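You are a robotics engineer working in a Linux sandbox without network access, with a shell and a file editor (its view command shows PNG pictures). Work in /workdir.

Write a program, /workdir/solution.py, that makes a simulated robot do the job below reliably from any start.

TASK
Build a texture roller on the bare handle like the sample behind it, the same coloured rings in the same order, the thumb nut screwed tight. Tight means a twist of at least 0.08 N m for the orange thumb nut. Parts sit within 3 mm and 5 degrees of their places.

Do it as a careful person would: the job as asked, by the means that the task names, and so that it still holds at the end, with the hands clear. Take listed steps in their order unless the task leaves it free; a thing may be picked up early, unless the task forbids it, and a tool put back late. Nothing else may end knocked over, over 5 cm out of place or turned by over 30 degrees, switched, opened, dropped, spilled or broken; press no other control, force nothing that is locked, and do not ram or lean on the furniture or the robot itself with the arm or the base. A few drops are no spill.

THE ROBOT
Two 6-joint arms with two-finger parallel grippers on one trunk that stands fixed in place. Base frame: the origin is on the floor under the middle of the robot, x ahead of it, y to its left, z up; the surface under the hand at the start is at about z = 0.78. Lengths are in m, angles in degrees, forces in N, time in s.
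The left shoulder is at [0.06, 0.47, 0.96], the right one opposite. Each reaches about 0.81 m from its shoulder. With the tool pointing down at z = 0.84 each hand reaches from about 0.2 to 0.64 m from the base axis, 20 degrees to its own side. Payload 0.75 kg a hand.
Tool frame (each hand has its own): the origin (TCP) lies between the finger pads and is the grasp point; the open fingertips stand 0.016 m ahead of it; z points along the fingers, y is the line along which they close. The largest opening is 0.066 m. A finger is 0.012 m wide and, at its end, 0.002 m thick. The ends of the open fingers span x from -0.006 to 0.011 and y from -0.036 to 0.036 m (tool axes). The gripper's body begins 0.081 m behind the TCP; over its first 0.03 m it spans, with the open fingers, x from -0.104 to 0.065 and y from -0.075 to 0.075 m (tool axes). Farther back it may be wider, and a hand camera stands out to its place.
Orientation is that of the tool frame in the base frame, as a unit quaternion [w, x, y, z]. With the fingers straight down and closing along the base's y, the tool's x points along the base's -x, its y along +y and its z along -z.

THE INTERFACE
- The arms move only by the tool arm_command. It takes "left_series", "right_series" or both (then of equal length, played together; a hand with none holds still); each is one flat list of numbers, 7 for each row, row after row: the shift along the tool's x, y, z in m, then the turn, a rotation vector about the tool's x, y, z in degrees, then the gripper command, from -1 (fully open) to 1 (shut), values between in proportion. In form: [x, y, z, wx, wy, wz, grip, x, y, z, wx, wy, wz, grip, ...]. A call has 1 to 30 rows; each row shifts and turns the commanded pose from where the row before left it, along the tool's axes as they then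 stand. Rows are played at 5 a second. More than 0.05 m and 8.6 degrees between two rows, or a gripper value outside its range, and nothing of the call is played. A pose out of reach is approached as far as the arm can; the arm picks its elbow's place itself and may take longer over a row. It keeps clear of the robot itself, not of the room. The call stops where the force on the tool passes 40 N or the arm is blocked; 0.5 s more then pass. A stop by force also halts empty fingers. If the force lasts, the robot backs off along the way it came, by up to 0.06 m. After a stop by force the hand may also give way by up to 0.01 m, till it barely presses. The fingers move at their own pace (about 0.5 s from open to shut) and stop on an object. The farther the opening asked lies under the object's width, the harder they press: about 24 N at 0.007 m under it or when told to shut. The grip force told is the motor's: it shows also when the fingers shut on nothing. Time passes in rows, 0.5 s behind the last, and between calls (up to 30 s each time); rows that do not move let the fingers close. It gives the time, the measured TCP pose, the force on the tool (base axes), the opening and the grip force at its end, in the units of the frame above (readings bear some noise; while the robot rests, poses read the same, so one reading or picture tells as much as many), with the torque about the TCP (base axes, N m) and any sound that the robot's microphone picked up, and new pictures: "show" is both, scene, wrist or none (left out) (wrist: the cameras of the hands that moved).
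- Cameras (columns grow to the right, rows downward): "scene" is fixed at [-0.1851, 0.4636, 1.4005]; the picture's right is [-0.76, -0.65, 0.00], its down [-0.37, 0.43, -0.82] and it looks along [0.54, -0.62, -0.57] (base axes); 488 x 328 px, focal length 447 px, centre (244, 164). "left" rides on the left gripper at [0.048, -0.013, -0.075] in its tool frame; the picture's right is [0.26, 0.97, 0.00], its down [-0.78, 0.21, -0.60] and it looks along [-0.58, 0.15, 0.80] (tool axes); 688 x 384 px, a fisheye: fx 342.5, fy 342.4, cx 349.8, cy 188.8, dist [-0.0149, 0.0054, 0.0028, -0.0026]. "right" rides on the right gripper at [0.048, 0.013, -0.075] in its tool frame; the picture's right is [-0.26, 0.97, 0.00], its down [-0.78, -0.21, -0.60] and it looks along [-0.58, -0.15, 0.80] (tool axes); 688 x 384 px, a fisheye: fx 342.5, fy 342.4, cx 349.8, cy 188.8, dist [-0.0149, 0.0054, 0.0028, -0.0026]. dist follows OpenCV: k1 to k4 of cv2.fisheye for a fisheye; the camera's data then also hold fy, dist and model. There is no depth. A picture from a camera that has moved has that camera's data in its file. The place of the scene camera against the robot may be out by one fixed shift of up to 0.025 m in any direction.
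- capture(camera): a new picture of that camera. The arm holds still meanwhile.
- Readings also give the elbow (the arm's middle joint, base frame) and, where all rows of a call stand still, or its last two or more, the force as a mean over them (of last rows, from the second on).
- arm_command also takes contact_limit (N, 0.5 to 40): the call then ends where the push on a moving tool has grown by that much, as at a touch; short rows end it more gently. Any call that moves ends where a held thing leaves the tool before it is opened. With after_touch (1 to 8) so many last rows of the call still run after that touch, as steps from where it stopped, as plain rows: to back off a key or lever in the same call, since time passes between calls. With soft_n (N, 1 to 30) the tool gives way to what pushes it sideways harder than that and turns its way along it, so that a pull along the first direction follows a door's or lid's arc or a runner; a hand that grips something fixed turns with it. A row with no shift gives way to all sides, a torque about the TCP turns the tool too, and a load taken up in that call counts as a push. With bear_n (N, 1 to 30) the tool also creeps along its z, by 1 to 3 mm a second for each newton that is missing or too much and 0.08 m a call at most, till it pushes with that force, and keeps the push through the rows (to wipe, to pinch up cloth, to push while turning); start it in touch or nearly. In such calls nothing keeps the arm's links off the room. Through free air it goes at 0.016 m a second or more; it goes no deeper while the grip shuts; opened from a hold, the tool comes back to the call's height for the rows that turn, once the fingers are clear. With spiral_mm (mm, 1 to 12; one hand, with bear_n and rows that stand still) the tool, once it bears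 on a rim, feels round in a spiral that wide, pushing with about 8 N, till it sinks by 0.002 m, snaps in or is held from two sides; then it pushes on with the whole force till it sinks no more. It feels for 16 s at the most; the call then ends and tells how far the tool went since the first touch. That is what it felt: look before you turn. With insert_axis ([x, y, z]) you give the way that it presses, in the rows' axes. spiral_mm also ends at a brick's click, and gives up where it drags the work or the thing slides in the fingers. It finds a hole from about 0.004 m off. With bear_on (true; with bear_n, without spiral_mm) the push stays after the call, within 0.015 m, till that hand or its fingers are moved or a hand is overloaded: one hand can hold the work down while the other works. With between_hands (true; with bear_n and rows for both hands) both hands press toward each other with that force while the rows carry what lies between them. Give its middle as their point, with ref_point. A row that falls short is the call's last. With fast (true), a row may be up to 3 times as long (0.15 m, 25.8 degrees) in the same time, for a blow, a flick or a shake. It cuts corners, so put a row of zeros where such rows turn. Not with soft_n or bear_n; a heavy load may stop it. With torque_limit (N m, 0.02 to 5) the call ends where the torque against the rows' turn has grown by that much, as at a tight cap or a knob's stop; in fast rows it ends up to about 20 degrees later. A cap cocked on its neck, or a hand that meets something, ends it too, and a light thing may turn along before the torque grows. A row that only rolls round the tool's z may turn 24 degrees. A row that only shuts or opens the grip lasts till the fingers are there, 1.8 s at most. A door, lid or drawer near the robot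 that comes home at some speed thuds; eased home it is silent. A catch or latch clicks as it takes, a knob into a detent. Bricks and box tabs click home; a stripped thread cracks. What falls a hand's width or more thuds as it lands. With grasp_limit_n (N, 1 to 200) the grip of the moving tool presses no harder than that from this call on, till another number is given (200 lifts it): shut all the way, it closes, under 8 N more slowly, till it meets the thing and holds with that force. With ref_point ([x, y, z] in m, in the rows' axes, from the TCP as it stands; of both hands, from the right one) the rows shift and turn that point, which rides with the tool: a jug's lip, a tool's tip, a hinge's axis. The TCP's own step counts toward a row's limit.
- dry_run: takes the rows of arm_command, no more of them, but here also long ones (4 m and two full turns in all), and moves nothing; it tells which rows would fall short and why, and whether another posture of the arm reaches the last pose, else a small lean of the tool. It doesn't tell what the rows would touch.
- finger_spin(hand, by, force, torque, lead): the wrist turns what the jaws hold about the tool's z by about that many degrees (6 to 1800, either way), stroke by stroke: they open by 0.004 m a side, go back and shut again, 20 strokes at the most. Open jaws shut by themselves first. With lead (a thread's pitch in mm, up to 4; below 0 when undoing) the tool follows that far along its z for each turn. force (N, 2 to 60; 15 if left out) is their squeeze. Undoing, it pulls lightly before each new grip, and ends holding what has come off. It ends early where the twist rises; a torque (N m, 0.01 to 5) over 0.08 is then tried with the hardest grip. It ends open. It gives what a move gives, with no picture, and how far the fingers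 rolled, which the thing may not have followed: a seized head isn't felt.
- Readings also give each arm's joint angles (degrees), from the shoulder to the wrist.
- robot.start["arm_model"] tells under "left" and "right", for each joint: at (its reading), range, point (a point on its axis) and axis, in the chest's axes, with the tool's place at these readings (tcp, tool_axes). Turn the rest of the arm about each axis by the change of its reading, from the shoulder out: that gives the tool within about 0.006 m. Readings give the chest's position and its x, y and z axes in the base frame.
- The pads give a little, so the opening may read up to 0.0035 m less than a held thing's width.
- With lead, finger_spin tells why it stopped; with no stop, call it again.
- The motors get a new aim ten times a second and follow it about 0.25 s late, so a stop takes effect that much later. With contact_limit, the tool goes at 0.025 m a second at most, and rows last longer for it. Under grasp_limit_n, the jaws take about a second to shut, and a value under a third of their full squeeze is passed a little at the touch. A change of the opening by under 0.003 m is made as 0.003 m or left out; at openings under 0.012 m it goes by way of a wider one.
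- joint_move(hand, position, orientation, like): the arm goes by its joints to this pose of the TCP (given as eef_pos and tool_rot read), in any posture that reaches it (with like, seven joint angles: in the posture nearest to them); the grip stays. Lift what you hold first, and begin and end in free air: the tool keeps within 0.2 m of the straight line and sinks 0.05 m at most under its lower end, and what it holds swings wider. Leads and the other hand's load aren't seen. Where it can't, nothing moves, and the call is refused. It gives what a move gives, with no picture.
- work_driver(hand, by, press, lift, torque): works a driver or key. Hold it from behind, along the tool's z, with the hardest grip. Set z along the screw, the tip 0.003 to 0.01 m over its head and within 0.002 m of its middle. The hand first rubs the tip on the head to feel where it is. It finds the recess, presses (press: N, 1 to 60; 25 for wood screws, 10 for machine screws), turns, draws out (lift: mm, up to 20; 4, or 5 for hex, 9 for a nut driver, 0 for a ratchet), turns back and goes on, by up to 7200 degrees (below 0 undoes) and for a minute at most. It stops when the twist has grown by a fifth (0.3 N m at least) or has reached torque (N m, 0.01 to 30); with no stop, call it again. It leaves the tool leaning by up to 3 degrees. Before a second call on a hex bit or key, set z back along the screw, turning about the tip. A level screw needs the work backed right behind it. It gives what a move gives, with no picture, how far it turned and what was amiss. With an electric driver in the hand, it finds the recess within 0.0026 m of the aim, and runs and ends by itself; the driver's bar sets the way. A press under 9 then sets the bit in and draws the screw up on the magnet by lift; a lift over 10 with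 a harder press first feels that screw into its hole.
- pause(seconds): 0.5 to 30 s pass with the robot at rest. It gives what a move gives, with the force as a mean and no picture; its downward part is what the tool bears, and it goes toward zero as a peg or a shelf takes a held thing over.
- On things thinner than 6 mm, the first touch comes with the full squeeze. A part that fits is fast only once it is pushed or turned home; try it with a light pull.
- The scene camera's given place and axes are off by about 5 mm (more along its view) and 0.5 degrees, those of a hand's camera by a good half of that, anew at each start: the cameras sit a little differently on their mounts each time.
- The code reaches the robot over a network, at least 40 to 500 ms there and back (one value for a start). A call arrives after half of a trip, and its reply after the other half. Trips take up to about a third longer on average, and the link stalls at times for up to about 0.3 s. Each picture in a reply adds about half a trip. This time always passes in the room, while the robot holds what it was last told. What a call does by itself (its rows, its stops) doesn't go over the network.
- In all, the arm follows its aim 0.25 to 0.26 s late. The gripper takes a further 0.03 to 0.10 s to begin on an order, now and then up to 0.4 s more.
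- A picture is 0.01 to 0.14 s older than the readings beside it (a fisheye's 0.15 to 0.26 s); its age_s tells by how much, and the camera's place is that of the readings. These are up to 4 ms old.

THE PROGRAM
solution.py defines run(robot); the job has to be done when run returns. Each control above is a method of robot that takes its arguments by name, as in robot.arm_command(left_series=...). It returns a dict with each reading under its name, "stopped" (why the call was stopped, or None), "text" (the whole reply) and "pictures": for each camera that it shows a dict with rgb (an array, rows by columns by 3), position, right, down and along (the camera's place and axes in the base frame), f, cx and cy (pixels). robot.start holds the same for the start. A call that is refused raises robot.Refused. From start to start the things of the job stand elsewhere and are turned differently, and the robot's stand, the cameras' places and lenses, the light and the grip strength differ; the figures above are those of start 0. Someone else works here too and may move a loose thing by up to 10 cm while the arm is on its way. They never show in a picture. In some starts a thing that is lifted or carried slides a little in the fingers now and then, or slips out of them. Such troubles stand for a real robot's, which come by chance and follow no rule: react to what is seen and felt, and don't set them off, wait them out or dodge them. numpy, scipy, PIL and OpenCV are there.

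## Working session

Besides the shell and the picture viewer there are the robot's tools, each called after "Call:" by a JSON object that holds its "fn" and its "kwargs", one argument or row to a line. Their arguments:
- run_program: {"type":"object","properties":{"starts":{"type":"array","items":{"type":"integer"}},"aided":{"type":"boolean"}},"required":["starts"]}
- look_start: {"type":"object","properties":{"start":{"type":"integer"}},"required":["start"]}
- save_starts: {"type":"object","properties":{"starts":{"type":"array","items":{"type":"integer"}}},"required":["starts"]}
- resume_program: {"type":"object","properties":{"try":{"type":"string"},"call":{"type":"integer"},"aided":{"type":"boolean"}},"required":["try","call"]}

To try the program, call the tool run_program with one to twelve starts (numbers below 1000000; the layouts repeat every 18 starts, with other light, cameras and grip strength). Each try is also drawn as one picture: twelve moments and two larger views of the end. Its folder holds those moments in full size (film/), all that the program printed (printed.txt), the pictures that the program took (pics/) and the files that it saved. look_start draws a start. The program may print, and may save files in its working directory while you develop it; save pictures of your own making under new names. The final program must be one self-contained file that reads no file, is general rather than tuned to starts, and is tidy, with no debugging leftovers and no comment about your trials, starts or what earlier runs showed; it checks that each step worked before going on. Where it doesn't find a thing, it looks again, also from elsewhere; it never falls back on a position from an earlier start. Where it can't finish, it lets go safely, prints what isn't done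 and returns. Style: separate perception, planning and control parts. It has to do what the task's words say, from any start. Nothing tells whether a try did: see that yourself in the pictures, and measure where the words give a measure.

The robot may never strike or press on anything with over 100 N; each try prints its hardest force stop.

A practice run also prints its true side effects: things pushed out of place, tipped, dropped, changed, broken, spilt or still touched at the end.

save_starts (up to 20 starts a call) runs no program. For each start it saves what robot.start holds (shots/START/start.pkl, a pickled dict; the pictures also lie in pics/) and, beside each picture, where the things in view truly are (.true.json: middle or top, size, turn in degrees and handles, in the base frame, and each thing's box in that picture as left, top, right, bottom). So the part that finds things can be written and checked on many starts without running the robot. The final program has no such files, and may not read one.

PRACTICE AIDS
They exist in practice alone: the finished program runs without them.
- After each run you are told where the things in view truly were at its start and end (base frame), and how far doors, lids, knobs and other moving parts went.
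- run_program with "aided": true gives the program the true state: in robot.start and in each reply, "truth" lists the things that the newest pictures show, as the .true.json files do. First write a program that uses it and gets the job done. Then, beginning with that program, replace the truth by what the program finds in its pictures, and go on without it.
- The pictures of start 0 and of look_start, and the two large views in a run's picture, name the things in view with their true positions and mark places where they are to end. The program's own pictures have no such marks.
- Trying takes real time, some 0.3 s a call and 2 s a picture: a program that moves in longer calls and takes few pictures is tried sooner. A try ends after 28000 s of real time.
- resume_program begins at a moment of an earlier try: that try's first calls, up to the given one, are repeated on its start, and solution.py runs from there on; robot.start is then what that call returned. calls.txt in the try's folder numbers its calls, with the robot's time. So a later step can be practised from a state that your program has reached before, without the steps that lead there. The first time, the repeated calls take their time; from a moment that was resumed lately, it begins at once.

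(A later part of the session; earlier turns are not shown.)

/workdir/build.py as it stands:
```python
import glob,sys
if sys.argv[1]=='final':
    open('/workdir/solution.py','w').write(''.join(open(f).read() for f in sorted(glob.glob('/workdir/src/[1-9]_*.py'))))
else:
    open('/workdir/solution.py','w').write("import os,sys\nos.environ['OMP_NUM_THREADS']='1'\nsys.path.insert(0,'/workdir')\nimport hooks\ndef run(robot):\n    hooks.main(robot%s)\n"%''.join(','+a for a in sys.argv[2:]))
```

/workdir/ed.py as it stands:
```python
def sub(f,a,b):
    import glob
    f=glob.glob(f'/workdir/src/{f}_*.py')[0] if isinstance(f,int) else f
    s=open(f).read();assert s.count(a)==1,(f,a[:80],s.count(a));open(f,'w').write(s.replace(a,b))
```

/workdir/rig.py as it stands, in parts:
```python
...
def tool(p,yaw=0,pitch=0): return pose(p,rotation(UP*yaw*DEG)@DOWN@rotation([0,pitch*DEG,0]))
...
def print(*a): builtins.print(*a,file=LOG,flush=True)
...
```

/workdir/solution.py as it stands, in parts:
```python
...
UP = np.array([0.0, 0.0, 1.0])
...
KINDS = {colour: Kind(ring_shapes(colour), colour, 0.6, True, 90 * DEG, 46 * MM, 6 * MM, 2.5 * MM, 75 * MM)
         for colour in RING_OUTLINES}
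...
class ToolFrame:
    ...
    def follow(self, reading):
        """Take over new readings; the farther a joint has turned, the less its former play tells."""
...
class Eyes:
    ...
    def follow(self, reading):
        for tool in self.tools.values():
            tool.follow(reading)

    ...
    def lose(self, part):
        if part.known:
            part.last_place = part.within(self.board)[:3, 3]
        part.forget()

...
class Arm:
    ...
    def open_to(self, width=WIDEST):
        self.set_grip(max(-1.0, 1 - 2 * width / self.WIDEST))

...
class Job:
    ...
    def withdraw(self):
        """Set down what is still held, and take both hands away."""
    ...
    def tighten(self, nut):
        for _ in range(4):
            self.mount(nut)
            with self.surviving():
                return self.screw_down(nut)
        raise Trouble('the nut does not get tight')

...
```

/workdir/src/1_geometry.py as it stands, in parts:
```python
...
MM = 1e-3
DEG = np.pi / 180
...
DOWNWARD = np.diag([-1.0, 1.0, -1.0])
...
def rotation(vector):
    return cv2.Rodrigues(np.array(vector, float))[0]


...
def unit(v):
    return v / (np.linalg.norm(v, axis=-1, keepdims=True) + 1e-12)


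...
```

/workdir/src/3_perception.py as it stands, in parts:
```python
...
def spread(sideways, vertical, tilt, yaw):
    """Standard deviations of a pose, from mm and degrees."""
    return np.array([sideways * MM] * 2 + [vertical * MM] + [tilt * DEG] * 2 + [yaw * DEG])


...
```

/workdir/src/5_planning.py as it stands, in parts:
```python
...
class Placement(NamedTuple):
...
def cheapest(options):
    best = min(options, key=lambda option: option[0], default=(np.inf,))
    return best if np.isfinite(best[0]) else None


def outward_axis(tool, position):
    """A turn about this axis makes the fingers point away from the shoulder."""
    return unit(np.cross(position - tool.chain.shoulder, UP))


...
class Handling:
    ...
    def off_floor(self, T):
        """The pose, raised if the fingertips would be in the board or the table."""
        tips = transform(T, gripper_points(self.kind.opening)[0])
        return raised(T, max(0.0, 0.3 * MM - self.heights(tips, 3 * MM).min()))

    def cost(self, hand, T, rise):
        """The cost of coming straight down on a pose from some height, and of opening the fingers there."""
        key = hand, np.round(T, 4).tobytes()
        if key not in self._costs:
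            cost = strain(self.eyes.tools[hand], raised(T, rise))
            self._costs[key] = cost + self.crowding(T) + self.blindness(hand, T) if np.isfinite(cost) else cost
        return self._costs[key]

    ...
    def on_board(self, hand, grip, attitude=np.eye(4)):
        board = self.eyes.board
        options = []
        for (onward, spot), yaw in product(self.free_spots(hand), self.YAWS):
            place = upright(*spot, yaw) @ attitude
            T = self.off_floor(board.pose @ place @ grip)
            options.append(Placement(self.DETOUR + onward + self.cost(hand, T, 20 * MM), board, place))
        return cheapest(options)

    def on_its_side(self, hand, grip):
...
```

```bash
cd /workdir; python - <<'E'
from ed import sub
sub(3,"def spread(sideways, vertical, tilt, yaw):","def spread(sideways, vertical, rock, yaw):")
sub(3,"[tilt * DEG] * 2 + [yaw * DEG]","[rock * DEG] * 2 + [yaw * DEG]")
sub(5,"for hand, tilt in product(hands, np.arange(0, 31, 5) * DEG):","for hand, pitch in product(hands, np.arange(0, 31, 5) * DEG):")
sub(5,"outward_axis(tool, target) * tilt)","outward_axis(tool, target) * pitch)")
sub(5,"rotation(axis * tilt) @ DOWNWARD","rotation(axis * pitch) @ DOWNWARD")
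sub(5,"for tilt in np.arange(0, most + DEG, 12 * DEG))","for pitch in np.arange(0, most + DEG, 12 * DEG))")
E
awk 'length>120{print FILENAME": "FNR}' src/*; sed -n 120,200p hooks.py; ./lg 033_start95 377 520 | head -90
```

```text
    Arm.settle=settle
def main(robot,state=None,script=None,drop='',share=(0,1),bias='',size=(1.5,3)):
    S.log=open('log.txt','w');S.robot=Proxy(robot);install()
    if drop: install_drops(drop,int(abs(sum(robot.start['left_eef_pos']))*1e4),share)
    if bias: install_bias(bias,int(abs(sum(robot.start['left_eef_pos']))*1e4),size)
    for t in robot.start.get('truth') or []: S.truth[t['name']]=dict(t,n=0)
    try:
        if state:
            S.n=int(state.split('_')[-1][:-4]);S.job=j=load(state)
        else: S.job=j=Job(S.robot)
        if script: exec(compile(open('/workdir/'+script).read(),script,'exec'),dict(globals(),j=j))
        elif state:
            names=['core',*j.order,'disc','washer','nut']
            for n in names:
                if not j.is_home(j.eyes.parts[n]): j.mount(j.eyes.parts[n])
            j.tighten(j.eyes.parts['nut']);j.withdraw()
        else: j.run()
    except Exception:
        say(traceback.format_exc())
    say('end cpu %.0f'%(time.process_time()-S.t0))
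377 watch True washer[handle] [-49.6 40.3] z88.5 yaw0 tilt1.1 axle[0.3 -0.1] b0.92 fix0.73 TRUE [-50 40] z[88 91] yaw-165.0 tilt0
377 MOUNTED washer[handle] [-49.6 40.3] z88.5 yaw0 tilt1.1 axle[0.3 -0.1] TRUE [-50 40] z[88 91] yaw-165.0 tilt0 cpu 80
377 pick nut
377 hold 8.9 right [430 -320 799] yaw91 lean20 -> 7.3 board [-96 24 0] yaw-60 lean0 tool [416 59 808] yaw32 lean20
378 travel right [430 -320 844] yaw91 lean20
381 watch True nut[board] [-90.9 -355 ] z-8.9 yaw-0 tilt0.1 b1.02 fix0.50 TRUE [-92 -354] z[-9 5] yaw-137.0 tilt0
381 hold 8.9 right [433 -320 799] yaw91 lean20 -> 7.3 board [-96 24 0] yaw-60 lean0 tool [416 59 808] yaw32 lean20
383 watch True nut[board] [-90.9 -354.9] z-9.1 yaw-0 tilt0.1 b0.96 fix0.48 TRUE [-92 -354] z[-9 5] yaw-137.0 tilt0
383 settled 0 [0.6 0.9 6.2] q[13 20 114 24 45 -101]
386 settled 2 [0.7 0.5 0.6] q[13 23 115 26 42 -104]
387 shut 24.1
387 set_down nut [-96 24 0] yaw-60 lean0
387 travel right [416 59 834] yaw31 lean20
388 PRINT DROP nut[right] [-93.6 -317.3] z138.9 yaw-5 tilt2.5 inhand[6.2 -0 19.4]
389 TEXT heard: thud
390 shut 0.0
390 PRINT Trying again, as practice drop.
390 PRINT The nut has slipped out of the fingers.
391 search nut
391 travel right [395 -282 973] yaw0 lean0
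394 find True nut[board] [-127.4 -334.4] z-8.9 yaw0 tilt0.1 b0.90 TRUE [-130 -332] z[-9 5] yaw6.0 tilt180
394 confirm nut 0.8
394 travel right [367 -320 964] yaw35 lean0
396 watch True nut[board] [-127.5 -333.2] z-8.9 yaw0 tilt0.1 b0.81 fix0.65 TRUE [-130 -332] z[-9 5] yaw6.0 tilt180
396 pick nut
396 hold 8.8 right [404 -301 795] yaw-13 lean30 -> 6.4 handle [0 0 98] yaw-90 lean0 tool [460 68 903] yaw-103 lean30
397 travel right [404 -301 840] yaw-13 lean30
399 watch True nut[board] [-127.8 -332.2] z-8.3 yaw1 tilt0.2 b0.86 fix0.83 TRUE [-130 -332] z[-9 5] yaw6.0 tilt180
399 hold 8.9 right [404 -300 796] yaw-13 lean30 -> 6.5 handle [0 0 98] yaw-90 lean0 tool [460 68 903] yaw-103 lean30
401 watch True nut[board] [-127.7 -330.6] z-8.1 yaw1 tilt0.1 b0.87 fix0.85 TRUE [-130 -332] z[-9 5] yaw6.0 tilt180
401 settled 0 [0.5 -0.2 3.5] q[19 34 93 11 80 23]
405 settled 3 [-1 0.1 0.2] q[19 37 93 11 78 23]
406 shut 24.4
406 travel right [461 68 927] yaw-103 lean30
409 watch True nut[right] [-47.8 37.7] z128.4 yaw-91 tilt2.1 axle[2.3 -2.4] inhand[0.4 0.3 18.2] b0.84 fix0.61 TRUE [-48 38] z[122 137] yaw-86.0 tilt177
413 settled 3 [0.1 -0.1 0.4] q[50 54 35 8 65 148]
414 watch True nut[right] [-49.9 39.4] z111.4 yaw-91 tilt0.4 axle[0.1 -1 ] inhand[0.7 0.3 17.8] b0.78 fix0.60 TRUE [-50 40] z[105 120] yaw-86.0 tilt178
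425 PRINT Trying again, as the right hand is held up.
425 lift_and_look nut
427 watch True nut[right] [-49.8 40.8] z108.1 yaw-92 tilt1.0 axle[0.4 0.5] inhand[0.8 0.4 17.7] b0.73 fix0.60 TRUE [-50 41] z[101 116] yaw-86.0 tilt178
427 travel right [458 69 926] yaw-115 lean29
429 watch True nut[right] [-49.5 38.7] z122.6 yaw-105 tilt0.5 axle[0.7 -1.6] inhand[0.9 0.3 17.5] b0.83 fix0.64 TRUE [-49 39] z[115 131] yaw-99.0 tilt178
432 settled 2 [-0.1 0.8 -0.9] q[53 52 41 -0 59 165]
433 watch True nut[right] [-50.1 40.2] z108.0 yaw-105 tilt0.2 axle[0 -0.1] inhand[0.7 0.4 17.6] b0.79 fix0.64 TRUE [-50 41] z[101 116] yaw-99.0 tilt178
442 PRINT Trying again, as the right hand is held up.
442 lift_and_look nut
444 watch True nut[right] [-50.7 41.1] z119.5 yaw-104 tilt0.3 axle[-0.8 0.7] inhand[0.7 0.4 17.8] b0.85 fix0.65 TRUE [-51 42] z[113 128] yaw-99.0 tilt178
444 travel right [458 70 926] yaw-115 lean30
446 watch True nut[right] [-49.6 39.3] z123.5 yaw-105 tilt0.5 axle[0.4 -1.2] inhand[0.7 0.4 17.7] b0.84 fix0.64 TRUE [-50 40] z[117 132] yaw-100.0 tilt178
448 settled 1 [0.5 -0.6 0.3] q[53 52 41 -0 59 165]
449 watch True nut[right] [-49.3 39.7] z109.4 yaw-105 tilt0.3 axle[0.6 -0.7] inhand[0.8 0.4 17.5] b0.75 fix0.64 TRUE [-49 41] z[102 118] yaw-100.0 tilt178
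460 PRINT Trying again, as the right hand is held up.
460 lift_and_look nut
462 watch True nut[right] [-49.7 40.5] z117.7 yaw-105 tilt0.2 axle[0.1 0 ] inhand[0.8 0.4 17.6] b0.85 fix0.65 TRUE [-50 41] z[111 126] yaw-100.0 tilt178
462 set_aside nut
462 set_down nut [-96 36 0] yaw-150 lean0
462 travel right [408 70 829] yaw-160 lean30
465 watch True nut[right] [-93.7 35.6] z26.1 yaw-150 tilt0.2 inhand[0.7 0.4 17.4] b0.86 fix0.64 TRUE [-94 37] z[19 34] yaw-144.0 tilt178
465 settled 0 [2.3 -0.3 10.1] q[64 56 49 -31 58 -127]
474 settled 8 [2 2 5.6] q[64 58 50 -32 56 -126]
475 pick nut
475 hold 1.9 left [420 75 808] yaw17 lean10 -> 0.3 handle [0 0 98] yaw135 lean0 tool [463 77 907] yaw-58 lean10
476 travel left [420 75 853] yaw17 lean10
480 watch True nut[board] [-93.2 38.3] z0.4 yaw-150 tilt0.1 b0.82 fix0.61 TRUE [-94 39] z[0 14] yaw-144.0 tilt180
480 hold 1.9 left [421 75 809] yaw16 lean10 -> 0.3 handle [0 0 98] yaw150 lean0 tool [464 77 906] yaw-43 lean10
482 watch True nut[board] [-93.3 38.2] z0.6 yaw-151 tilt0.1 b0.80 fix0.47 TRUE [-94 39] z[0 14] yaw-144.0 tilt180
482 settled 0 [0.8 -0.9 5.6] q[53 43 68 -12 62 72]
485 settled 2 [-0.7 0.8 -0.7] q[53 45 69 -13 59 72]
486 shut 24.4
486 travel left [463 77 930] yaw-43 lean10
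488 watch True nut[left] [-51.5 39.8] z129.9 yaw150 tilt6.4 axle[-1.1 -1.1] inhand[3.9 0.1 18.7] b0.88 fix0.60 TRUE [-51 41] z[129 143] yaw156.0 tilt179
490 settled 1 [0.3 0.6 -0.5] q[46 47 44 -2 82 2]
491 watch True nut[left] [-49.6 40.8] z108.2 yaw150 tilt0.6 axle[0.2 0.4] inhand[3.9 0.1 18.8] b0.87 fix0.72 TRUE [-50 42] z[106 123] yaw156.0 tilt174
501 PRINT Trying again, as the left hand is held up.
501 lift_and_look nut
503 watch True nut[left] [-52.8 41.2] z117.4 yaw151 tilt0.7 axle[-2.9 0.6] inhand[3.9 0.2 18.8] b0.94 fix0.70 TRUE [-53 42] z[115 132] yaw156.0 tilt174
503 travel left [465 77 930] yaw-28 lean4
505 watch True nut[left] [-50 41.5] z121.0 yaw166 tilt0.6 axle[-0.1 0.8] inhand[4 0.2 18.8] b0.83 fix0.59 TRUE [-50 42] z[119 136] yaw171.0 tilt174
512 settled 6 [1 -0.1 -1.1] q[46 45 47 -2 79 17]
513 watch True nut[left] [-48.9 40.7] z107.7 yaw165 tilt0.4 axle[1 -0.1] inhand[4 0.2 18.7] b0.92 fix0.61 TRUE [-49 41] z[106 122] yaw170.0 tilt175
```

```bash
cd /workdir; cat src/6_control.py; cat probe.py; sed -n 386,396p runs/033_start95/calls.txt | cut -c1-200
```

```text
# ----------------------------------------------------------------------------
# Control
# ----------------------------------------------------------------------------

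class HeldUp(Trouble):
    """Something is in the way of a hand."""


class Arm:
    """Moves one hand. Goals are true poses; commands are in the terms of the arm's readings."""

    MOST_ROWS, ROW_SHIFT, ROW_TURN, WIDEST = 30, 35 * MM, 8 * DEG, 66 * MM
    SAG = 3 * MM          # about how far a free hand hangs below its command
    MOST_LEAD = 16 * MM   # a command farther below or beside the hand is more than friction can explain
    STILL = np.zeros(6)

    def __init__(self, robot, eyes, hand):
        self.robot, self.eyes, self.hand = robot, eyes, hand
        self.tool = eyes.tools[hand]
        self.command, self.grip = self.tool.read_pose, -1.0

    def send(self, steps, **options):
        """Play steps of the commanded pose along its own axes. Returns why the robot stopped, or None."""
        for first in range(0, len(steps), self.MOST_ROWS):
            some = steps[first:first + self.MOST_ROWS]
            rows = [[*step[:3], *np.degrees(step[3:]), self.grip] for step in some]
            try:
                reply = self.robot.arm_command(**{self.hand + '_series': np.ravel(rows).tolist()}, **options)
            except self.robot.Refused as refusal:
                raise Trouble(f'the robot refused a move: {refusal}') from refusal
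            self.eyes.follow(reply)
            stopped = reply['stopped'] or ('a pose is out of reach' if 'out of reach' in reply['text'] else None)
            if stopped:
                self.command = self.tool.read_pose
                return stopped
            for step in some:
                self.command = self.command @ step_pose(step)
        return None

    def play(self, *legs):
        """Go through some lists of commands, and pause after each list."""
        steps, last = [], self.command
        for leg in legs:
            for command in leg:
                start, d = last, difference(command, last)
                count = 1 + int(max(np.linalg.norm(d[:3]) / self.ROW_SHIFT, np.linalg.norm(d[3:]) / self.ROW_TURN))
                for k in range(1, count + 1):
                    T = displaced(start, d * k / count)
                    steps.append(difference(inverse(last) @ T, np.eye(4)))
                    last = T
            steps.append(self.STILL)
        stopped = self.send(steps)
        if stopped:
            raise Trouble(f'the {self.hand} arm was stopped: {stopped}')

    def aim(self, goal):
        """What the arm reads when its tool is truly at the goal."""
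        q = self.tool.posture(goal)
        if q is None:
            raise Trouble(f'the {self.hand} hand cannot reach its goal')
        return self.tool.chain.forward(q)[0]

    def follow(self, legs):
        self.play(*[[self.aim(T) for T in leg] for leg in legs])

    def shift(self, goal):
        """Go to a near goal in one move, keeping the lead that the command has over the arm."""
        self.play([displaced(self.command, difference(self.aim(goal), self.tool.read_pose))])

    def settle(self, goal, point=FINGERTIP, aside=1.0 * MM, above=1.0 * MM, below=3.0 * MM, slack=3.0 * MM):
        """Creep till a point of the tool is at its goal; it sinks only while it is in line above that.

        It has also arrived if it comes to rest on something, no more than `slack` too high.
        """
        for count in range(60):
            miss = transform(goal, point) - transform(self.tool.pose, point)
            step = 0.7 * difference(self.aim(goal), self.tool.read_pose)
            off = max(np.hypot(*miss[:2]) / aside, np.linalg.norm(step[3:]) / DEG) / (1 + count / 25)
            if off < 1 and -above < miss[2] < below:
                return
            if miss[2] >= below:
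                step[2] = max(step[2], 3 * MM)
            else:
                step[2] = np.clip(step[2], -2.5 * MM, -1 * MM) if miss[2] <= -above and off < 1.5 else 0.0
            lead = (self.command - self.tool.read_pose)[:3, 3]
            if max(-lead[2], np.hypot(*lead[:2])) > self.MOST_LEAD:
                self.play([self.tool.read_pose])
                if off < 1.5 and -slack < miss[2] < below:
                    return
                raise HeldUp(f'the {self.hand} hand is held up')
            self.play([displaced(self.command, step)])
        raise Trouble(f'the {self.hand} hand does not settle')

    def bear_down(self, depth):
        """Put the command so far below the hand, which presses the harder for it."""
        self.play([raised(self.command, (self.tool.read_pose - self.command)[2, 3] - depth)])

    def open_to(self, width=WIDEST):
        self.set_grip(max(-1.0, 1 - 2 * width / self.WIDEST))

    def shut(self):
        self.set_grip(1.0)

    def set_grip(self, grip):
        if grip != self.grip:
            self.grip = grip
            self.send([self.STILL] * 3)

    def holds(self, width):
        return self.grip == 1.0 and 0.8 * width - 2 * MM < self.tool.opening < 1.1 * width + 3 * MM

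    @property
    def rolled(self):
        """The angle of the last joint, counted about the tool's z."""
        return self.tool.chain.roll_sense * self.tool.joints[5]

    def roll(self, angle, per_row, **options):
        count = 1 + int(abs(angle) / per_row - 1e-6)
        return self.send([np.r_[0, 0, 0, 0, 0, angle / count]] * count, **options)

    def turn_about(self, point, angle):
        """Turn about a line along the tool's z through one of its points."""
        self.play([self.command @ upright(*point, angle) @ pose(-point)], [])
eyes=j.eyes;nut=eyes.parts['nut']
position = transform(nut.pose, UP * 19 * MM)
arm = max(j.arms.values(), key=lambda each: each.tool.bend(hand_pose(position)))
goal = j.routes.spinner(arm.tool, position)
arm.open_to(nut.kind.opening)
j.travel(arm.hand, raised(goal, 30 * MM))
j.watch_nut(arm, nut)
def st(tag):
    log('ST',tag,'roll%.0f'%(arm.rolled/DEG),'at',(arm.tool.within(eyes.handle)[:3,3]*1000).round(1) if hasattr(arm.tool,'within') else ((inverse(eyes.handle.pose)@arm.tool.pose)[:3,3]*1000).round(1),'lag',((arm.command-arm.tool.read_pose)[:3,3]*1000).round(1),'F',S.last[arm.hand+'_force'])
st('start')
for dz in (0,10,-10):
    arm.play([raised(arm.command,dz*MM)]);st('moved %d'%dz)
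    arm.robot.pause(seconds=6);eyes.follow(S.last);st('pause')
    for k in range(5): arm.roll(60*DEG,10*DEG,torque_limit=.06);st('slow')
    for k in range(3): arm.roll(-100*DEG,20*DEG);st('back')
for dx in (4,-8):
    arm.play([pose((dx*MM,dx*MM,0))@arm.command]);st('moved xy %d'%dx)
    for k in range(5): arm.roll(60*DEG,20*DEG);st('fast')
    for k in range(1): arm.roll(-300*DEG,20*DEG);st('back')
386 603.1 s arm_command
387 604.6 s arm_command
388 607.9 s arm_command
389 609.4 s arm_command
390 611.0 s arm_command
391 612.5 s arm_command
392 617.5 s arm_command
393 619.0 s arm_command
394 619.1 s capture
395 623.0 s arm_command
396 623.1 s capture
```

```bash
cd /workdir; cat > flip.py <<'E'
eyes=j.eyes;nut=eyes.parts['nut']
nut.kind=KINDS['nut']
eyes.follow(j.robot.start)
for a in j.arms.values():
    a.command=a.tool.read_pose;a.grip=0.123;a.open_to()
eyes.lose(nut)
try:
    print(j.tighten(nut))
except Trouble as t: say('GIVE UP',t)
j.withdraw()
E
python build.py dev "state='/workdir/runs/033_start95/job_nut_377.pkl'" "script='flip.py'"; cat solution.py
```

```text
import os,sys
os.environ['OMP_NUM_THREADS']='1'
sys.path.insert(0,'/workdir')
import hooks
def run(robot):
    hooks.main(robot,state='/workdir/runs/033_start95/job_nut_377.pkl',script='flip.py')
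```

Call:
{"fn": "resume_program", "kwargs": {
  "try": "033_start95",
  "call": 391,
  "aided": true
}}

```text
start 95: the program ran to its end; ended at 972 s after 183 calls; force stops 0; side effects: none; picture: runs/034_start95/film.png
truly, at the start (base frame, m): square core middle [0.555, -0.304, 0.813], turned -44.0 degrees; blue texture ring middle [0.518, 0.253, 0.795], turned -90.0 degrees; yellow texture ring middle [0.596, 0.173, 0.795], turned -90.0 degrees; red texture ring middle [0.44, 0.253, 0.795], turned -90.0 degrees; green texture ring middle [0.44, 0.173, 0.795], turned -90.0 degrees; black texture ring middle [0.596, 0.253, 0.795], turned -90.0 degrees; white end disc middle [0.568, -0.207, 0.799], turned -90.0 degrees; steel washer middle [0.473, -0.143, 0.798], turned -90.0 degrees; orange thumb nut middle [0.424, -0.33, 0.787], turned -137.0 degrees; bare roller handle middle [0.468, -0.003, 0.84], turned -90.0 degrees; purple texture ring middle [0.518, 0.173, 0.795], turned -90.0 degrees; roller board middle [0.518, 0.025, 0.79], turned -90.0 degrees; sample roller middle [0.596, 0.001, 0.842], turned -90.0 degrees; black marker middle [0.703, -0.248, 0.788], turned -137.0 degrees; ochre paint tube cap middle [0.763, -0.19, 0.799], turned 118.0 degrees; white paper scrap middle [0.754, -0.146, 0.78], its own corners [[0.72, -0.142, 0.78], [0.728, -0.206, 0.78], [0.783, -0.13, 0.78], [0.783, -0.103, 0.78]], 100% lying open
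truly, at the end (base frame, m): blue texture ring middle [0.467, 0.066, 0.818], turned -151.0 degrees; yellow texture ring middle [0.467, 0.066, 0.83], turned -151.0 degrees; red texture ring middle [0.467, 0.066, 0.842], turned -61.0 degrees; green texture ring middle [0.466, 0.066, 0.854], turned -151.0 degrees; black texture ring middle [0.467, 0.065, 0.866], turned -150.0 degrees; white end disc middle [0.466, 0.065, 0.875], turned -127.0 degrees; orange thumb nut middle [0.467, 0.065, 0.888], turned 68.0 degrees; purple texture ring middle [0.517, 0.172, 0.795], turned -91.0 degrees
435 Trying again, as the left hand is held up.
0.2584271227540508
560 end cpu 28
```

```bash
cd /workdir; ./lg 034_start95 0 9999 " (take|deliver|thread_on|mount|stock|rolled|turned|bear) " | head -90
```

```text
379 tighten nut
379 search nut
379 travel right [394 -319 973] yaw0 lean0
381 find True nut[board] [-127.8 -333.2] z5.0 yaw180 tilt179.8 b0.95 TRUE [-130 -332] z[-9 5] yaw6.0 tilt180
381 confirm nut 0.8
381 travel right [366 -319 978] yaw35 lean0
383 watch True nut[board] [-128.3 -333.4] z6.2 yaw180 tilt178.6 b0.83 fix0.66 TRUE [-130 -332] z[-9 5] yaw6.0 tilt180
383 pick nut
383 hold 15.4 right [405 -301 796] yaw-14 lean38 -> 11.1 board [-102 34 15] yaw65 lean77 tool [411 70 814] yaw17 lean38
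384 travel right [405 -301 841] yaw-14 lean38
386 watch True nut[board] [-128 -332.4] z5.6 yaw0 tilt179.9 b0.87 fix0.77 TRUE [-130 -332] z[-9 5] yaw6.0 tilt180
386 hold 15.8 right [405 -301 795] yaw-13 lean39 -> 11.1 board [-102 34 15] yaw-115 lean77 tool [411 69 814] yaw17 lean38
388 watch True nut[board] [-127.7 -331.7] z5.6 yaw-180 tilt179.8 b0.79 fix0.80 TRUE [-130 -332] z[-9 5] yaw6.0 tilt180
388 settled 0 [-1.2 -0.2 5.1] q[17 40 86 14 90 22]
391 settled 2 [0.8 -0.1 0.4] q[17 43 86 14 87 21]
392 shut 24.4
392 set_down nut [-102 34 15] yaw67 lean77
392 travel right [411 69 840] yaw18 lean38
395 watch True nut[right] [-92.2 34.7] z41.5 yaw-114 tilt102.5 inhand[8.7 0.4 7.8] b0.85 fix0.68 TRUE [-89 36] z[20 56] yaw76.0 tilt103
396 settled 1 [2.4 -1.5 9.1] q[66 53 57 -42 51 64]
401 settled 4 [-1 0.4 0.6] q[66 54 59 -44 48 65]
402 pick nut
402 hold 54.5 left [420 72 814] yaw17 lean3 -> 51.1 handle [0 0 98] yaw0 lean0 tool [450 72 894] yaw17 lean80
403 travel left [420 72 859] yaw17 lean3
406 watch True nut[board] [-94.5 29.8] z11.8 yaw-68 tilt89.2 b0.91 fix0.57 TRUE [-94 30] z[-2 28] yaw-71.0 tilt90
406 hold 47.4 left [422 66 813] yaw20 lean4 -> 40.8 handle [0 0 98] yaw-135 lean0 tool [468 87 898] yaw-119 lean85
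408 watch True nut[board] [-94.2 29.7] z11.1 yaw-71 tilt89.8 b0.84 fix0.55 TRUE [-94 30] z[-2 28] yaw-71.0 tilt90
409 settled 1 [0.6 0.1 1.4] q[49 50 54 1 75 67]
418 settled 8 [0.2 -0.5 -2.2] q[49 52 56 1 72 67]
419 shut 24.4
419 travel left [467 85 923] yaw-120 lean86
422 watch True nut[left] [-51.7 38.5] z128.5 yaw-135 tilt1.8 axle[-1.7 -1.5] inhand[10.7 0.2 12.2] b0.82 fix0.32 TRUE [-51 41] z[127 142] yaw68.0 tilt1
424 settled 1 [-0.5 0.3 -0.3] q[25 60 57 81 92 -118]
425 watch True nut[left] [-50.6 40.2] z109.0 yaw-135 tilt0.2 axle[-0.5 0.1] inhand[10.5 0.4 12.7] b0.81 fix0.65 TRUE [-50 43] z[108 123] yaw68.0 tilt1
435 PRINT Trying again, as the left hand is held up.
435 lift_and_look nut
437 watch True nut[left] [-48.9 40.4] z110.7 yaw-135 tilt1.3 axle[0.8 0.6] inhand[10.4 0.2 12.8] b0.85 fix0.63 TRUE [-48 43] z[109 124] yaw68.0 tilt2
437 travel left [468 87 922] yaw-134 lean87
439 watch True nut[left] [-49.7 40.8] z125.6 yaw-135 tilt0.6 axle[0.2 1 ] inhand[10.4 0.4 12.9] b0.87 fix0.56 TRUE [-49 43] z[123 138] yaw68.0 tilt1
441 settled 1 [0.4 0.3 0.9] q[25 60 57 81 92 -118]
442 watch True nut[left] [-49.3 40.4] z110.0 yaw-135 tilt0.1 axle[0.5 0.7] inhand[10.4 0.4 12.8] b0.82 fix0.68 TRUE [-49 43] z[109 124] yaw68.0 tilt1
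455 settled 13 [-0.7 -1.1 0.4] q[25 61 57 81 91 -119]
456 watch True nut[left] [-50.9 37.6] z99.2 yaw-135 tilt1.7 axle[-0.9 -2.3] inhand[10.3 0.4 12.8] b0.85 fix0.41 TRUE [-50 41] z[98 112] yaw69.0 tilt0
459 watch True nut[handle] [-49.4 40.8] z98.0 yaw0 tilt0.2 axle[0.1 0.1] b0.66 fix0.38 TRUE [-50 41] z[98 112] yaw69.0 tilt0
459 MOUNTED nut[handle] [-49.4 40.8] z98.0 yaw0 tilt0.2 axle[0.1 0.1] TRUE [-50 41] z[98 112] yaw69.0 tilt0 cpu 20
459 screw_down nut
459 travel left [463 77 935] yaw105 lean0
462 watch True nut[handle] [-49.8 39.4] z99.0 yaw1 tilt0.7 axle[0.2 -1.3] b0.94 fix0.73 TRUE [-50 41] z[98 112] yaw69.0 tilt0
464 watch True nut[handle] [-49.9 39.5] z98.7 yaw1 tilt0.5 axle[-0 -1.3] b0.99 fix0.67 TRUE [-50 41] z[98 112] yaw69.0 tilt0
468 settled 4 [0.7 -0.2 -0.3] q[47 51 39 -3 87 150]
469 shut 24.9
475 watch True nut[handle] [-50.1 39.7] z97.4 yaw1 tilt0.3 axle[-0.3 -1 ] b0.98 fix0.68 TRUE [-50 41] z[97 111] yaw129.0 tilt0
482 settled 7 [0.5 -0.3 -0.5] q[47 51 39 -3 87 149]
483 shut 24.9
489 watch True nut[handle] [-49.9 39.8] z96.6 yaw0 tilt0.5 axle[-0.1 -1 ] b0.87 fix0.69 TRUE [-50 41] z[97 111] yaw-173.0 tilt0
493 settled 4 [-0.3 -0.4 -2.2] q[47 51 40 -3 87 149]
494 shut 24.6
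500 watch True nut[handle] [-49.7 39.5] z95.9 yaw1 tilt0.2 axle[-0.1 -1.1] b0.91 fix0.68 TRUE [-50 41] z[96 110] yaw-114.0 tilt0
500 settled 0 [-0.5 0.5 -0.1] q[47 50 40 -3 86 149]
501 shut 24.6
507 watch True nut[handle] [-50.1 39.5] z95.2 yaw0 tilt0.7 axle[-0.4 -0.9] b0.97 fix0.70 TRUE [-50 41] z[95 109] yaw-54.0 tilt0
510 settled 3 [-0.3 0.2 1.5] q[47 51 39 -2 87 150]
511 shut 24.6
517 watch True nut[handle] [-50 39.5] z94.3 yaw2 tilt0.6 axle[-0.1 -1.1] b0.92 fix0.69 TRUE [-50 41] z[94 108] yaw5.0 tilt0
518 settled 1 [-0.2 0.5 -1.9] q[47 51 40 -3 87 150]
519 shut 24.6
525 watch True nut[handle] [-49.7 39.7] z93.5 yaw0 tilt0.4 axle[-0.1 -1.1] b0.93 fix0.67 TRUE [-50 41] z[93 107] yaw64.0 tilt0
528 settled 3 [-0.1 0.1 0.6] q[47 51 40 -3 86 150]
529 shut 24.4
535 watch True nut[handle] [-49.8 39.5] z92.5 yaw-0 tilt0.7 axle[0 -1] b0.89 fix0.68 TRUE [-50 41] z[92 106] yaw123.0 tilt0
536 settled 1 [0 0.3 -3.3] q[47 51 40 -2 86 150]
537 shut 24.4
539 STOP stopped in row 5 (left hand): the torque grew by the amount asked; the commanded pose is now the measured one
543 watch True nut[handle] [-50.2 39.5] z92.5 yaw0 tilt0.7 axle[-0.3 -0.8] b0.94 fix0.69 TRUE [-50 41] z[92 106] yaw81.0 tilt0
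545 settled 2 [-0.1 -0.2 -0.2] q[46 50 42 -3 85 150]
546 shut 24.6
557 watch True nut[handle] [-49.5 39.7] z92.8 yaw1 tilt0.3 axle[-0.1 -1.3] b0.98 fix0.65 TRUE [-49 41] z[92 106] yaw68.0 tilt0
557 withdraw
560 PRINT end cpu 28
```

```bash
cd /workdir; python - <<'E'
from ed import sub
sub(5,"""            T = self.off_floor(board.pose @ place @ grip)
            options.append(Placement(self.DETOUR + onward + self.cost(hand, T, 20 * MM), board, place))
        return cheapest(options)
""","""            cost = self.cost(hand, self.off_floor(board.pose @ place @ grip), 20 * MM)
            options.append(Placement(cost + self.DETOUR + onward + self.aversion(board.pose @ place), board, place))
        return cheapest(options)

    def aversion(self, T):
        \"\"\"The cost of a part whose top is turned away from both shoulders.\"\"\"
        away = min(T[:3, 2] @ unit(T[:3, 3] - tool.chain.shoulder) for tool in self.eyes.tools.values())
        return 30 * max(away + 0.2, 0)
""")
E
awk 'length>120{print FILENAME": "FNR}' src/*
```

```text
(no output)
```

Call:
{"fn": "resume_program", "kwargs": {
  "try": "033_start95",
  "call": 391,
  "aided": true
}}

```text
start 95: the program ran to its end; ended at 1312 s after 253 calls; force stops 0; side effects: none; picture: runs/035_start95/film.png
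truly, at the start (base frame, m): square core middle [0.555, -0.304, 0.813], turned -44.0 degrees; blue texture ring middle [0.518, 0.253, 0.795], turned -90.0 degrees; yellow texture ring middle [0.596, 0.173, 0.795], turned -90.0 degrees; red texture ring middle [0.44, 0.253, 0.795], turned -90.0 degrees; green texture ring middle [0.44, 0.173, 0.795], turned -90.0 degrees; black texture ring middle [0.596, 0.253, 0.795], turned -90.0 degrees; white end disc middle [0.568, -0.207, 0.799], turned -90.0 degrees; steel washer middle [0.473, -0.143, 0.798], turned -90.0 degrees; orange thumb nut middle [0.424, -0.33, 0.787], turned -137.0 degrees; bare roller handle middle [0.468, -0.003, 0.84], turned -90.0 degrees; purple texture ring middle [0.518, 0.173, 0.795], turned -90.0 degrees; roller board middle [0.518, 0.025, 0.79], turned -90.0 degrees; sample roller middle [0.596, 0.001, 0.842], turned -90.0 degrees; black marker middle [0.703, -0.248, 0.788], turned -137.0 degrees; ochre paint tube cap middle [0.763, -0.19, 0.799], turned 118.0 degrees; white paper scrap middle [0.754, -0.146, 0.78], its own corners [[0.72, -0.142, 0.78], [0.728, -0.206, 0.78], [0.783, -0.13, 0.78], [0.783, -0.103, 0.78]], 100% lying open
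truly, at the end (base frame, m): blue texture ring middle [0.467, 0.065, 0.818], turned 34.0 degrees; yellow texture ring middle [0.467, 0.065, 0.83], turned 34.0 degrees; red texture ring middle [0.467, 0.065, 0.842], turned 124.0 degrees; green texture ring middle [0.467, 0.065, 0.854], turned 34.0 degrees; black texture ring middle [0.467, 0.065, 0.866], turned 34.0 degrees; white end disc middle [0.467, 0.065, 0.875], turned 50.0 degrees; steel washer middle [0.467, 0.065, 0.879], turned 7.0 degrees; orange thumb nut middle [0.413, 0.064, 0.802], turned 148.0 degrees; purple texture ring middle [0.517, 0.172, 0.795], turned -91.0 degrees
truly, parts that move: punch button slides from 0 (shut) to 4 (open) mm: -0 at the start, -0 to -0 on the way, -0 at the end
404 Trying again, as no hand can take the nut.
404 Trying again, as no hand can take the nut.
404 Trying again, as no hand can take the nut.
416 Trying again, as the left hand is held up.
422 Trying again, as the left hand is held up.
429 Trying again, as the left hand is held up.
448 Trying again, as the nut has moved.
453 Trying again, as the left hand is held up.
457 Trying again, as the nut has moved.
528 Trying again, as the left hand is held up.
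533 Trying again, as the left hand is held up.
537 Trying again, as the nut has moved.
606 Trying again, as the nut has moved.
611 Trying again, as the left hand is held up.
615 Trying again, as the nut has moved.
623 Trying again, as the nut is no longer where it was.
628 GIVE UP the nut does not go on
630 end cpu 188
```

```bash
cd /workdir; ./lg 035_start95 383 480 " (take|deliver|thread_on|mount|stock|rolled|turned|bear) " | head -90; head -70 runs/035_start95/steps.txt | tail -50 | cut -c1-120
```

```text
383 watch True nut[board] [-128.5 -333.5] z6.6 yaw180 tilt178.3 b0.82 fix0.66 TRUE [-130 -332] z[-9 5] yaw6.0 tilt180
383 pick nut
383 hold 16.5 right [400 -308 796] yaw-59 lean40 -> 10.9 board [-99 30 15] yaw143 lean77 tool [414 67 814] yaw62 lean36
384 travel right [400 -308 841] yaw-59 lean40
386 watch True nut[board] [-127.8 -332.2] z5.8 yaw0 tilt179.8 b0.86 fix0.92 TRUE [-130 -332] z[-9 5] yaw6.0 tilt180
386 hold 17.2 right [400 -308 795] yaw-58 lean39 -> 12.1 board [-99 30 15] yaw-37 lean77 tool [414 66 814] yaw62 lean38
388 watch True nut[board] [-129.1 -331.7] z5.7 yaw180 tilt179.9 b0.90 fix0.97 TRUE [-130 -332] z[-9 5] yaw6.0 tilt180
388 settled 0 [-1 0.6 5 ] q[8 29 109 34 67 41]
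393 settled 4 [0.3 -0.2 -0.2] q[8 32 109 35 65 39]
394 shut 24.6
394 set_down nut [-99 30 15] yaw142 lean77
394 travel right [414 66 840] yaw62 lean38
397 watch True nut[right] [-91 35.4] z46.7 yaw-38 tilt103.4 inhand[7.9 0.2 7.2] b0.88 fix0.73 TRUE [-89 38] z[26 62] yaw144.0 tilt103
398 settled 1 [2.4 -1.6 11.8] q[56 44 73 2 26 -13]
403 settled 4 [-0.2 -0.5 0.3] q[56 47 74 3 23 -14]
404 pick nut
404 pick nut
404 pick nut
404 search nut
404 travel left [378 64 974] yaw0 lean0
407 find True nut[board] [-103.3 38.6] z12.5 yaw52 tilt89.5 b0.90 TRUE [-103 40] z[-3 28] yaw148.0 tilt90
407 confirm nut 0.8
407 travel left [366 59 986] yaw35 lean5
409 watch True nut[board] [-103.2 38.7] z11.9 yaw-164 tilt90.3 b0.95 fix0.57 TRUE [-103 40] z[-3 28] yaw148.0 tilt90
409 pick nut
409 hold 34.0 left [410 80 812] yaw57 lean21 -> 30.9 handle [0 0 98] yaw-105 lean0 tool [468 86 900] yaw-118 lean75
410 travel left [410 80 857] yaw57 lean21
412 watch True nut[board] [-103.1 39.1] z11.6 yaw47 tilt89.8 b0.90 fix0.80 TRUE [-103 40] z[-3 28] yaw148.0 tilt90
412 hold 31.3 left [411 82 811] yaw55 lean25 -> 26.3 handle [0 0 98] yaw-105 lean0 tool [467 86 901] yaw-118 lean70
414 watch True nut[board] [-105.6 39.5] z11.3 yaw41 tilt88.7 b0.82 fix0.36 TRUE [-103 40] z[-3 28] yaw148.0 tilt90
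416 PRINT Trying again, as the left hand is held up.
416 pick nut
416 hold 29.6 left [409 82 811] yaw54 lean24 -> 26.3 handle [0 0 98] yaw-105 lean0 tool [468 86 901] yaw-118 lean70
416 travel left [409 82 856] yaw54 lean24
418 watch True nut[board] [-103.8 38.9] z13.9 yaw41 tilt88.5 b0.99 fix0.74 TRUE [-103 40] z[-3 28] yaw148.0 tilt90
418 hold 29.8 left [411 82 813] yaw54 lean24 -> 26.3 handle [0 0 98] yaw-105 lean0 tool [468 86 901] yaw-118 lean70
420 watch True nut[board] [-103.8 38.2] z13.7 yaw41 tilt87.9 b0.86 fix0.75 TRUE [-103 40] z[-3 28] yaw148.0 tilt90
422 PRINT Trying again, as the left hand is held up.
422 pick nut
422 hold 29.6 left [410 81 813] yaw55 lean24 -> 26.3 handle [0 0 98] yaw-105 lean0 tool [468 86 901] yaw-118 lean70
422 travel left [410 81 858] yaw55 lean24
424 watch True nut[board] [-103.7 38 ] z13.7 yaw46 tilt87.7 b0.95 fix0.76 TRUE [-103 40] z[-3 28] yaw148.0 tilt90
424 hold 29.8 left [410 81 813] yaw55 lean23 -> 26.3 handle [0 0 98] yaw-105 lean0 tool [468 86 901] yaw-118 lean70
426 watch True nut[board] [-103.8 38.4] z13.5 yaw37 tilt87.9 b0.86 fix0.76 TRUE [-103 40] z[-3 28] yaw148.0 tilt90
429 PRINT Trying again, as the left hand is held up.
429 search nut
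429 travel left [371 67 973] yaw0 lean0
432 find False nut unknown b0.00 TRUE [-103 40] z[-3 28] yaw148.0 tilt90
432 travel left [413 54 973] yaw1 lean15
434 find False nut unknown b0.00 TRUE [-103 40] z[-3 28] yaw148.0 tilt90
434 travel left [475 208 973] yaw0 lean0
436 find False nut unknown b0.00 TRUE [-103 40] z[-3 28] yaw148.0 tilt90
436 travel right [394 -135 973] yaw0 lean0
440 find True nut[board] [-103.9 38.9] z12.4 yaw-118 tilt90.6 b1.00 TRUE [-103 40] z[-3 28] yaw148.0 tilt90
440 confirm nut 0.8
440 travel left [367 60 986] yaw35 lean5
443 watch True nut[board] [-104.2 38.8] z11.2 yaw31 tilt89.5 b0.89 fix0.58 TRUE [-103 40] z[-3 28] yaw148.0 tilt90
443 pick nut
443 hold 34.7 left [410 82 810] yaw54 lean25 -> 26.3 handle [0 0 98] yaw-105 lean0 tool [468 86 901] yaw-118 lean70
444 travel left [410 82 855] yaw54 lean25
446 watch True nut[board] [-103.3 38.6] z12.1 yaw35 tilt88.7 b1.00 fix0.75 TRUE [-103 40] z[-3 28] yaw148.0 tilt90
446 hold 33.9 left [411 81 811] yaw55 lean24 -> 26.3 handle [0 0 98] yaw-105 lean0 tool [469 86 901] yaw-118 lean70
448 watch True nut[board] [-102.7 40.6] z11.9 yaw72 tilt78.0 b0.75 fix0.73 TRUE [-103 40] z[-3 28] yaw148.0 tilt90
448 PRINT Trying again, as the nut has moved.
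448 pick nut
448 hold 28.5 left [411 83 813] yaw60 lean18 -> 22.1 handle [0 0 98] yaw-105 lean0 tool [468 86 902] yaw-118 lean65
448 travel left [411 83 858] yaw60 lean18
450 watch True nut[board] [-104.4 39.4] z17.4 yaw74 tilt77.4 b0.83 fix0.82 TRUE [-103 40] z[-3 28] yaw148.0 tilt90
450 hold 22.3 left [411 83 818] yaw56 lean25 -> 15.0 handle [0 0 98] yaw-105 lean0 tool [467 85 904] yaw-118 lean55
452 watch True nut[board] [-103.7 39.9] z18.2 yaw78 tilt80.0 b0.84 fix0.78 TRUE [-103 40] z[-3 28] yaw148.0 tilt90
453 PRINT Trying again, as the left hand is held up.
453 pick nut
453 hold 27.0 left [411 83 819] yaw55 lean23 -> 18.4 handle [0 0 98] yaw-105 lean0 tool [467 86 903] yaw-118 lean60
453 travel left [411 83 864] yaw55 lean23
455 watch True nut[board] [-104 39.2] z14.6 yaw101 tilt86.1 b0.93 fix0.81 TRUE [-103 40] z[-3 28] yaw148.0 tilt90
455 hold 35.6 left [410 82 815] yaw55 lean19 -> 26.3 handle [0 0 98] yaw-105 lean0 tool [468 87 901] yaw-118 lean70
457 watch True nut[board] [-104.3 39.6] z15.3 yaw79 tilt72.6 b0.71 fix0.80 TRUE [-103 40] z[-3 28] yaw148.0 tilt90
457 PRINT Trying again, as the nut has moved.
457 search nut
457 travel left [371 69 973] yaw0 lean0
460 find False nut unknown b0.00 TRUE [-103 40] z[-3 28] yaw148.0 tilt90
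460 travel left [412 54 973] yaw1 lean15
462 find False nut unknown b0.00 TRUE [-103 40] z[-3 28] yaw148.0 tilt90
462 travel left [474 208 973] yaw0 lean0
464 find False nut unknown b0.00 TRUE [-103 40] z[-3 28] yaw148.0 tilt90
464 travel right [393 -134 973] yaw0 lean0
467 find True nut[board] [-102.6 42.4] z-0.1 yaw0 tilt0.0 b0.83 TRUE [-103 40] z[-3 28] yaw148.0 tilt90
467 confirm nut 0.8
467 travel left [370 70 973] yaw35 lean5
470 watch False nut unknown b0.00 fix0.57 TRUE [-103 40] z[-3 28] yaw148.0 tilt90
430 left [-42.7  -2.4 138.1] lag [ 0.8 -2.1 -1.2] F [-8.0, 12.1, -3.9]
433 left [  3.  -20.8 125.4] lag [-0.2 -0.2 11.1] F [10.3, -14.0, 2.1]
435 left [ 60.  138.2 128.3] lag [ 1.4 -2.4  8.3] F [-0.8, 1.4, -4.5]
437 left [-122.8  308.8  183.8] lag [ 0.4  0.1 -1.2] F [7.2, -2.7, 3.2]
438 right [ -18.  -207.7  135.9] lag [-1.4  0.9  0.6] F [-6.6, -7.0, -2.7]
441 right [-121.4 -450.1  181.9] lag [-1.8 -2.7  1.2] F [5.5, 2.8, 1.4]
442 left [-45.9 -12.7 149.8] lag [ 1.  -2.7 -0.9] F [-7.1, 11.1, -4.2]
445 left [ 1.7 -0.6 30.7] lag [-1.7  1.  -9.7] F [0.6, -0.8, 7.1]
447 left [  2.9 -10.   24.5] lag [ -4.1  10.9 -30. ] F [-1.6, -0.1, 19.6]
449 left [ 2.5  2.8 30.8] lag [-1.7 -0.4 -8. ] F [2.3, -1.5, 3.5]
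451 left [-5.7 -8.5 20.7] lag [  3.5   9.  -16.7] F [-3.1, -0.7, 10.9]
453 left [ -5.6 -10.5  13. ] lag [1.3 0.4 0.9] F [4.5, -5.3, 1.5]
454 left [ 1.3  0.9 28.4] lag [-1.1 -0.7 -6.1] F [1.0, -0.7, 2.7]
456 left [ -5.8 -10.3   8. ] lag [  5.5   8.5 -13. ] F [-4.6, 0.1, 10.0]
458 left [-41.7  -2.2 131.4] lag [ 0.4 -2.5 -1.2] F [-7.8, 12.6, -3.7]
461 left [  3.  -22.  119.5] lag [ 0.1 -0.4 10.5] F [10.4, -14.0, 0.6]
463 left [ 60.5 135.9 125.9] lag [ 1.5 -1.8  4.3] F [-3.2, 2.1, -2.5]
465 left [-120.3  306.4  177. ] lag [-1.3  0.8 -1.1] F [6.8, -2.8, 1.3]
466 right [ -17.9 -209.5  129.4] lag [-0.9  1.1  0.5] F [-6.8, -7.7, -2.4]
468 right [-120.1 -451.4  176.4] lag [-1.9 -3.7  0.1] F [5.8, 3.1, 2.0]
469 left [-39.9  -3.5 131.2] lag [-0.4 -4.  -1.4] F [-7.7, 9.9, -2.9]
471 left [-120.2  307.4  177.7] lag [-1.5 -0.3 -1.2] F [7.2, -2.1, 1.7]
472 right [  98.5 -209.6  129.8] lag [ 0.8 -0.7 -0.2] F [-9.6, -6.6, -1.8]
474 right [  56.2 -324.1  123.4] lag [-2.2 -2.2  6.1] F [8.2, 5.9, -1.2]
476 right [-119.6 -452.1  176.7] lag [-2.6 -3.4 -0.2] F [5.5, 4.1, 1.9]
477 left [-37.5 -20.5 130.7] lag [ 0.3 -3.  -0.8] F [-7.9, 12.4, -3.6]
479 left [-120.9  306.3  177.9] lag [-0.7  0.7 -1.4] F [6.6, -3.0, 2.0]
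480 right [  19.1 -124.7  128.5] lag [-0.9  0.7  0.9] F [-8.1, -9.5, -3.2]
482 right [ 194.8 -368.9  125.5] lag [ 0.2 -0.1 -0.9] F [-14.4, -4.9, -3.3]
484 right [-118.8 -453.1  176.4] lag [-3.7 -2.6  0.1] F [5.4, 1.4, 1.1]
485 left [ 74.6 107.3 132.6] lag [ 1.1 -2.9 -2.7] F [-13.0, 9.2, -4.0]
487 left [-121.   306.   178.9] lag [-0.9  1.1 -2.5] F [6.5, -2.7, 1.5]
488 right [  -3.5 -237.5  130.1] lag [-1.7 -0.4 -0.4] F [-7.7, -6.2, -2.3]
490 right [ 129.  -231.2  129.7] lag [-0.8 -0.5 -0.3] F [-12.4, -8.2, -4.2]
492 right [  69.8 -353.4  122.8] lag [-2.2 -2.7  6.9] F [10.6, 5.9, 0.9]
494 right [-119.  -452.9  176.7] lag [-3.  -2.8 -0.1] F [5.4, 2.7, 1.8]
495 left [-28.   26.8 130.9] lag [ 0.1 -2.7 -1. ] F [-8.7, 10.1, -3.3]
497 left [-120.8  306.6  177.4] lag [-1.2  0.9 -0.7] F [6.4, -4.2, 0.9]
498 right [ 197.5 -369.5  125.2] lag [-0.2 -1.6 -0.8] F [-14.8, -4.9, -3.3]
500 right [-119.8 -453.2  175.3] lag [-2.5 -2.3  1.2] F [6.1, 2.2, 1.7]
501 left [ 27.8  -0.7 130.6] lag [ 0.6 -3.  -1. ] F [-10.0, 11.8, -5.5]
503 left [-120.9  307.3  178. ] lag [-1.  -0.  -1.5] F [6.1, -3.2, 1.8]
504 right [ 198.1 -368.9  123.4] lag [ 0.5 -3.4 -0.3] F [-15.7, -5.0, -3.1]
506 right [-119.2 -454.4  175.4] lag [-2.8 -1.1  1.2] F [6.3, 1.5, 2.0]
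507 left [ 72.9 165.8 132.6] lag [ 2.6 -2.7 -2.6] F [-10.9, 6.0, -3.7]
509 left [-120.9  307.9  178.7] lag [-0.9 -0.8 -2.3] F [6.5, -2.2, 2.2]
510 right [ 195.6 -361.8  128.6] lag [-0.3 -2.7 -1. ] F [-14.7, -4.6, -4.2]
512 right [  -4.6 -178.8  124.6] lag [-1.4 -0.4  5.2] F [-3.7, -3.3, -3.2]
514 right [ 114.9 -178.1  130.8] lag [ 0.  -0.8  0. ] F [-5.5, -5.0, -0.6]
516 right [  70.8 -294.   121.6] lag [-3.5 -3.   7.6] F [11.5, 6.5, 0.3]
```

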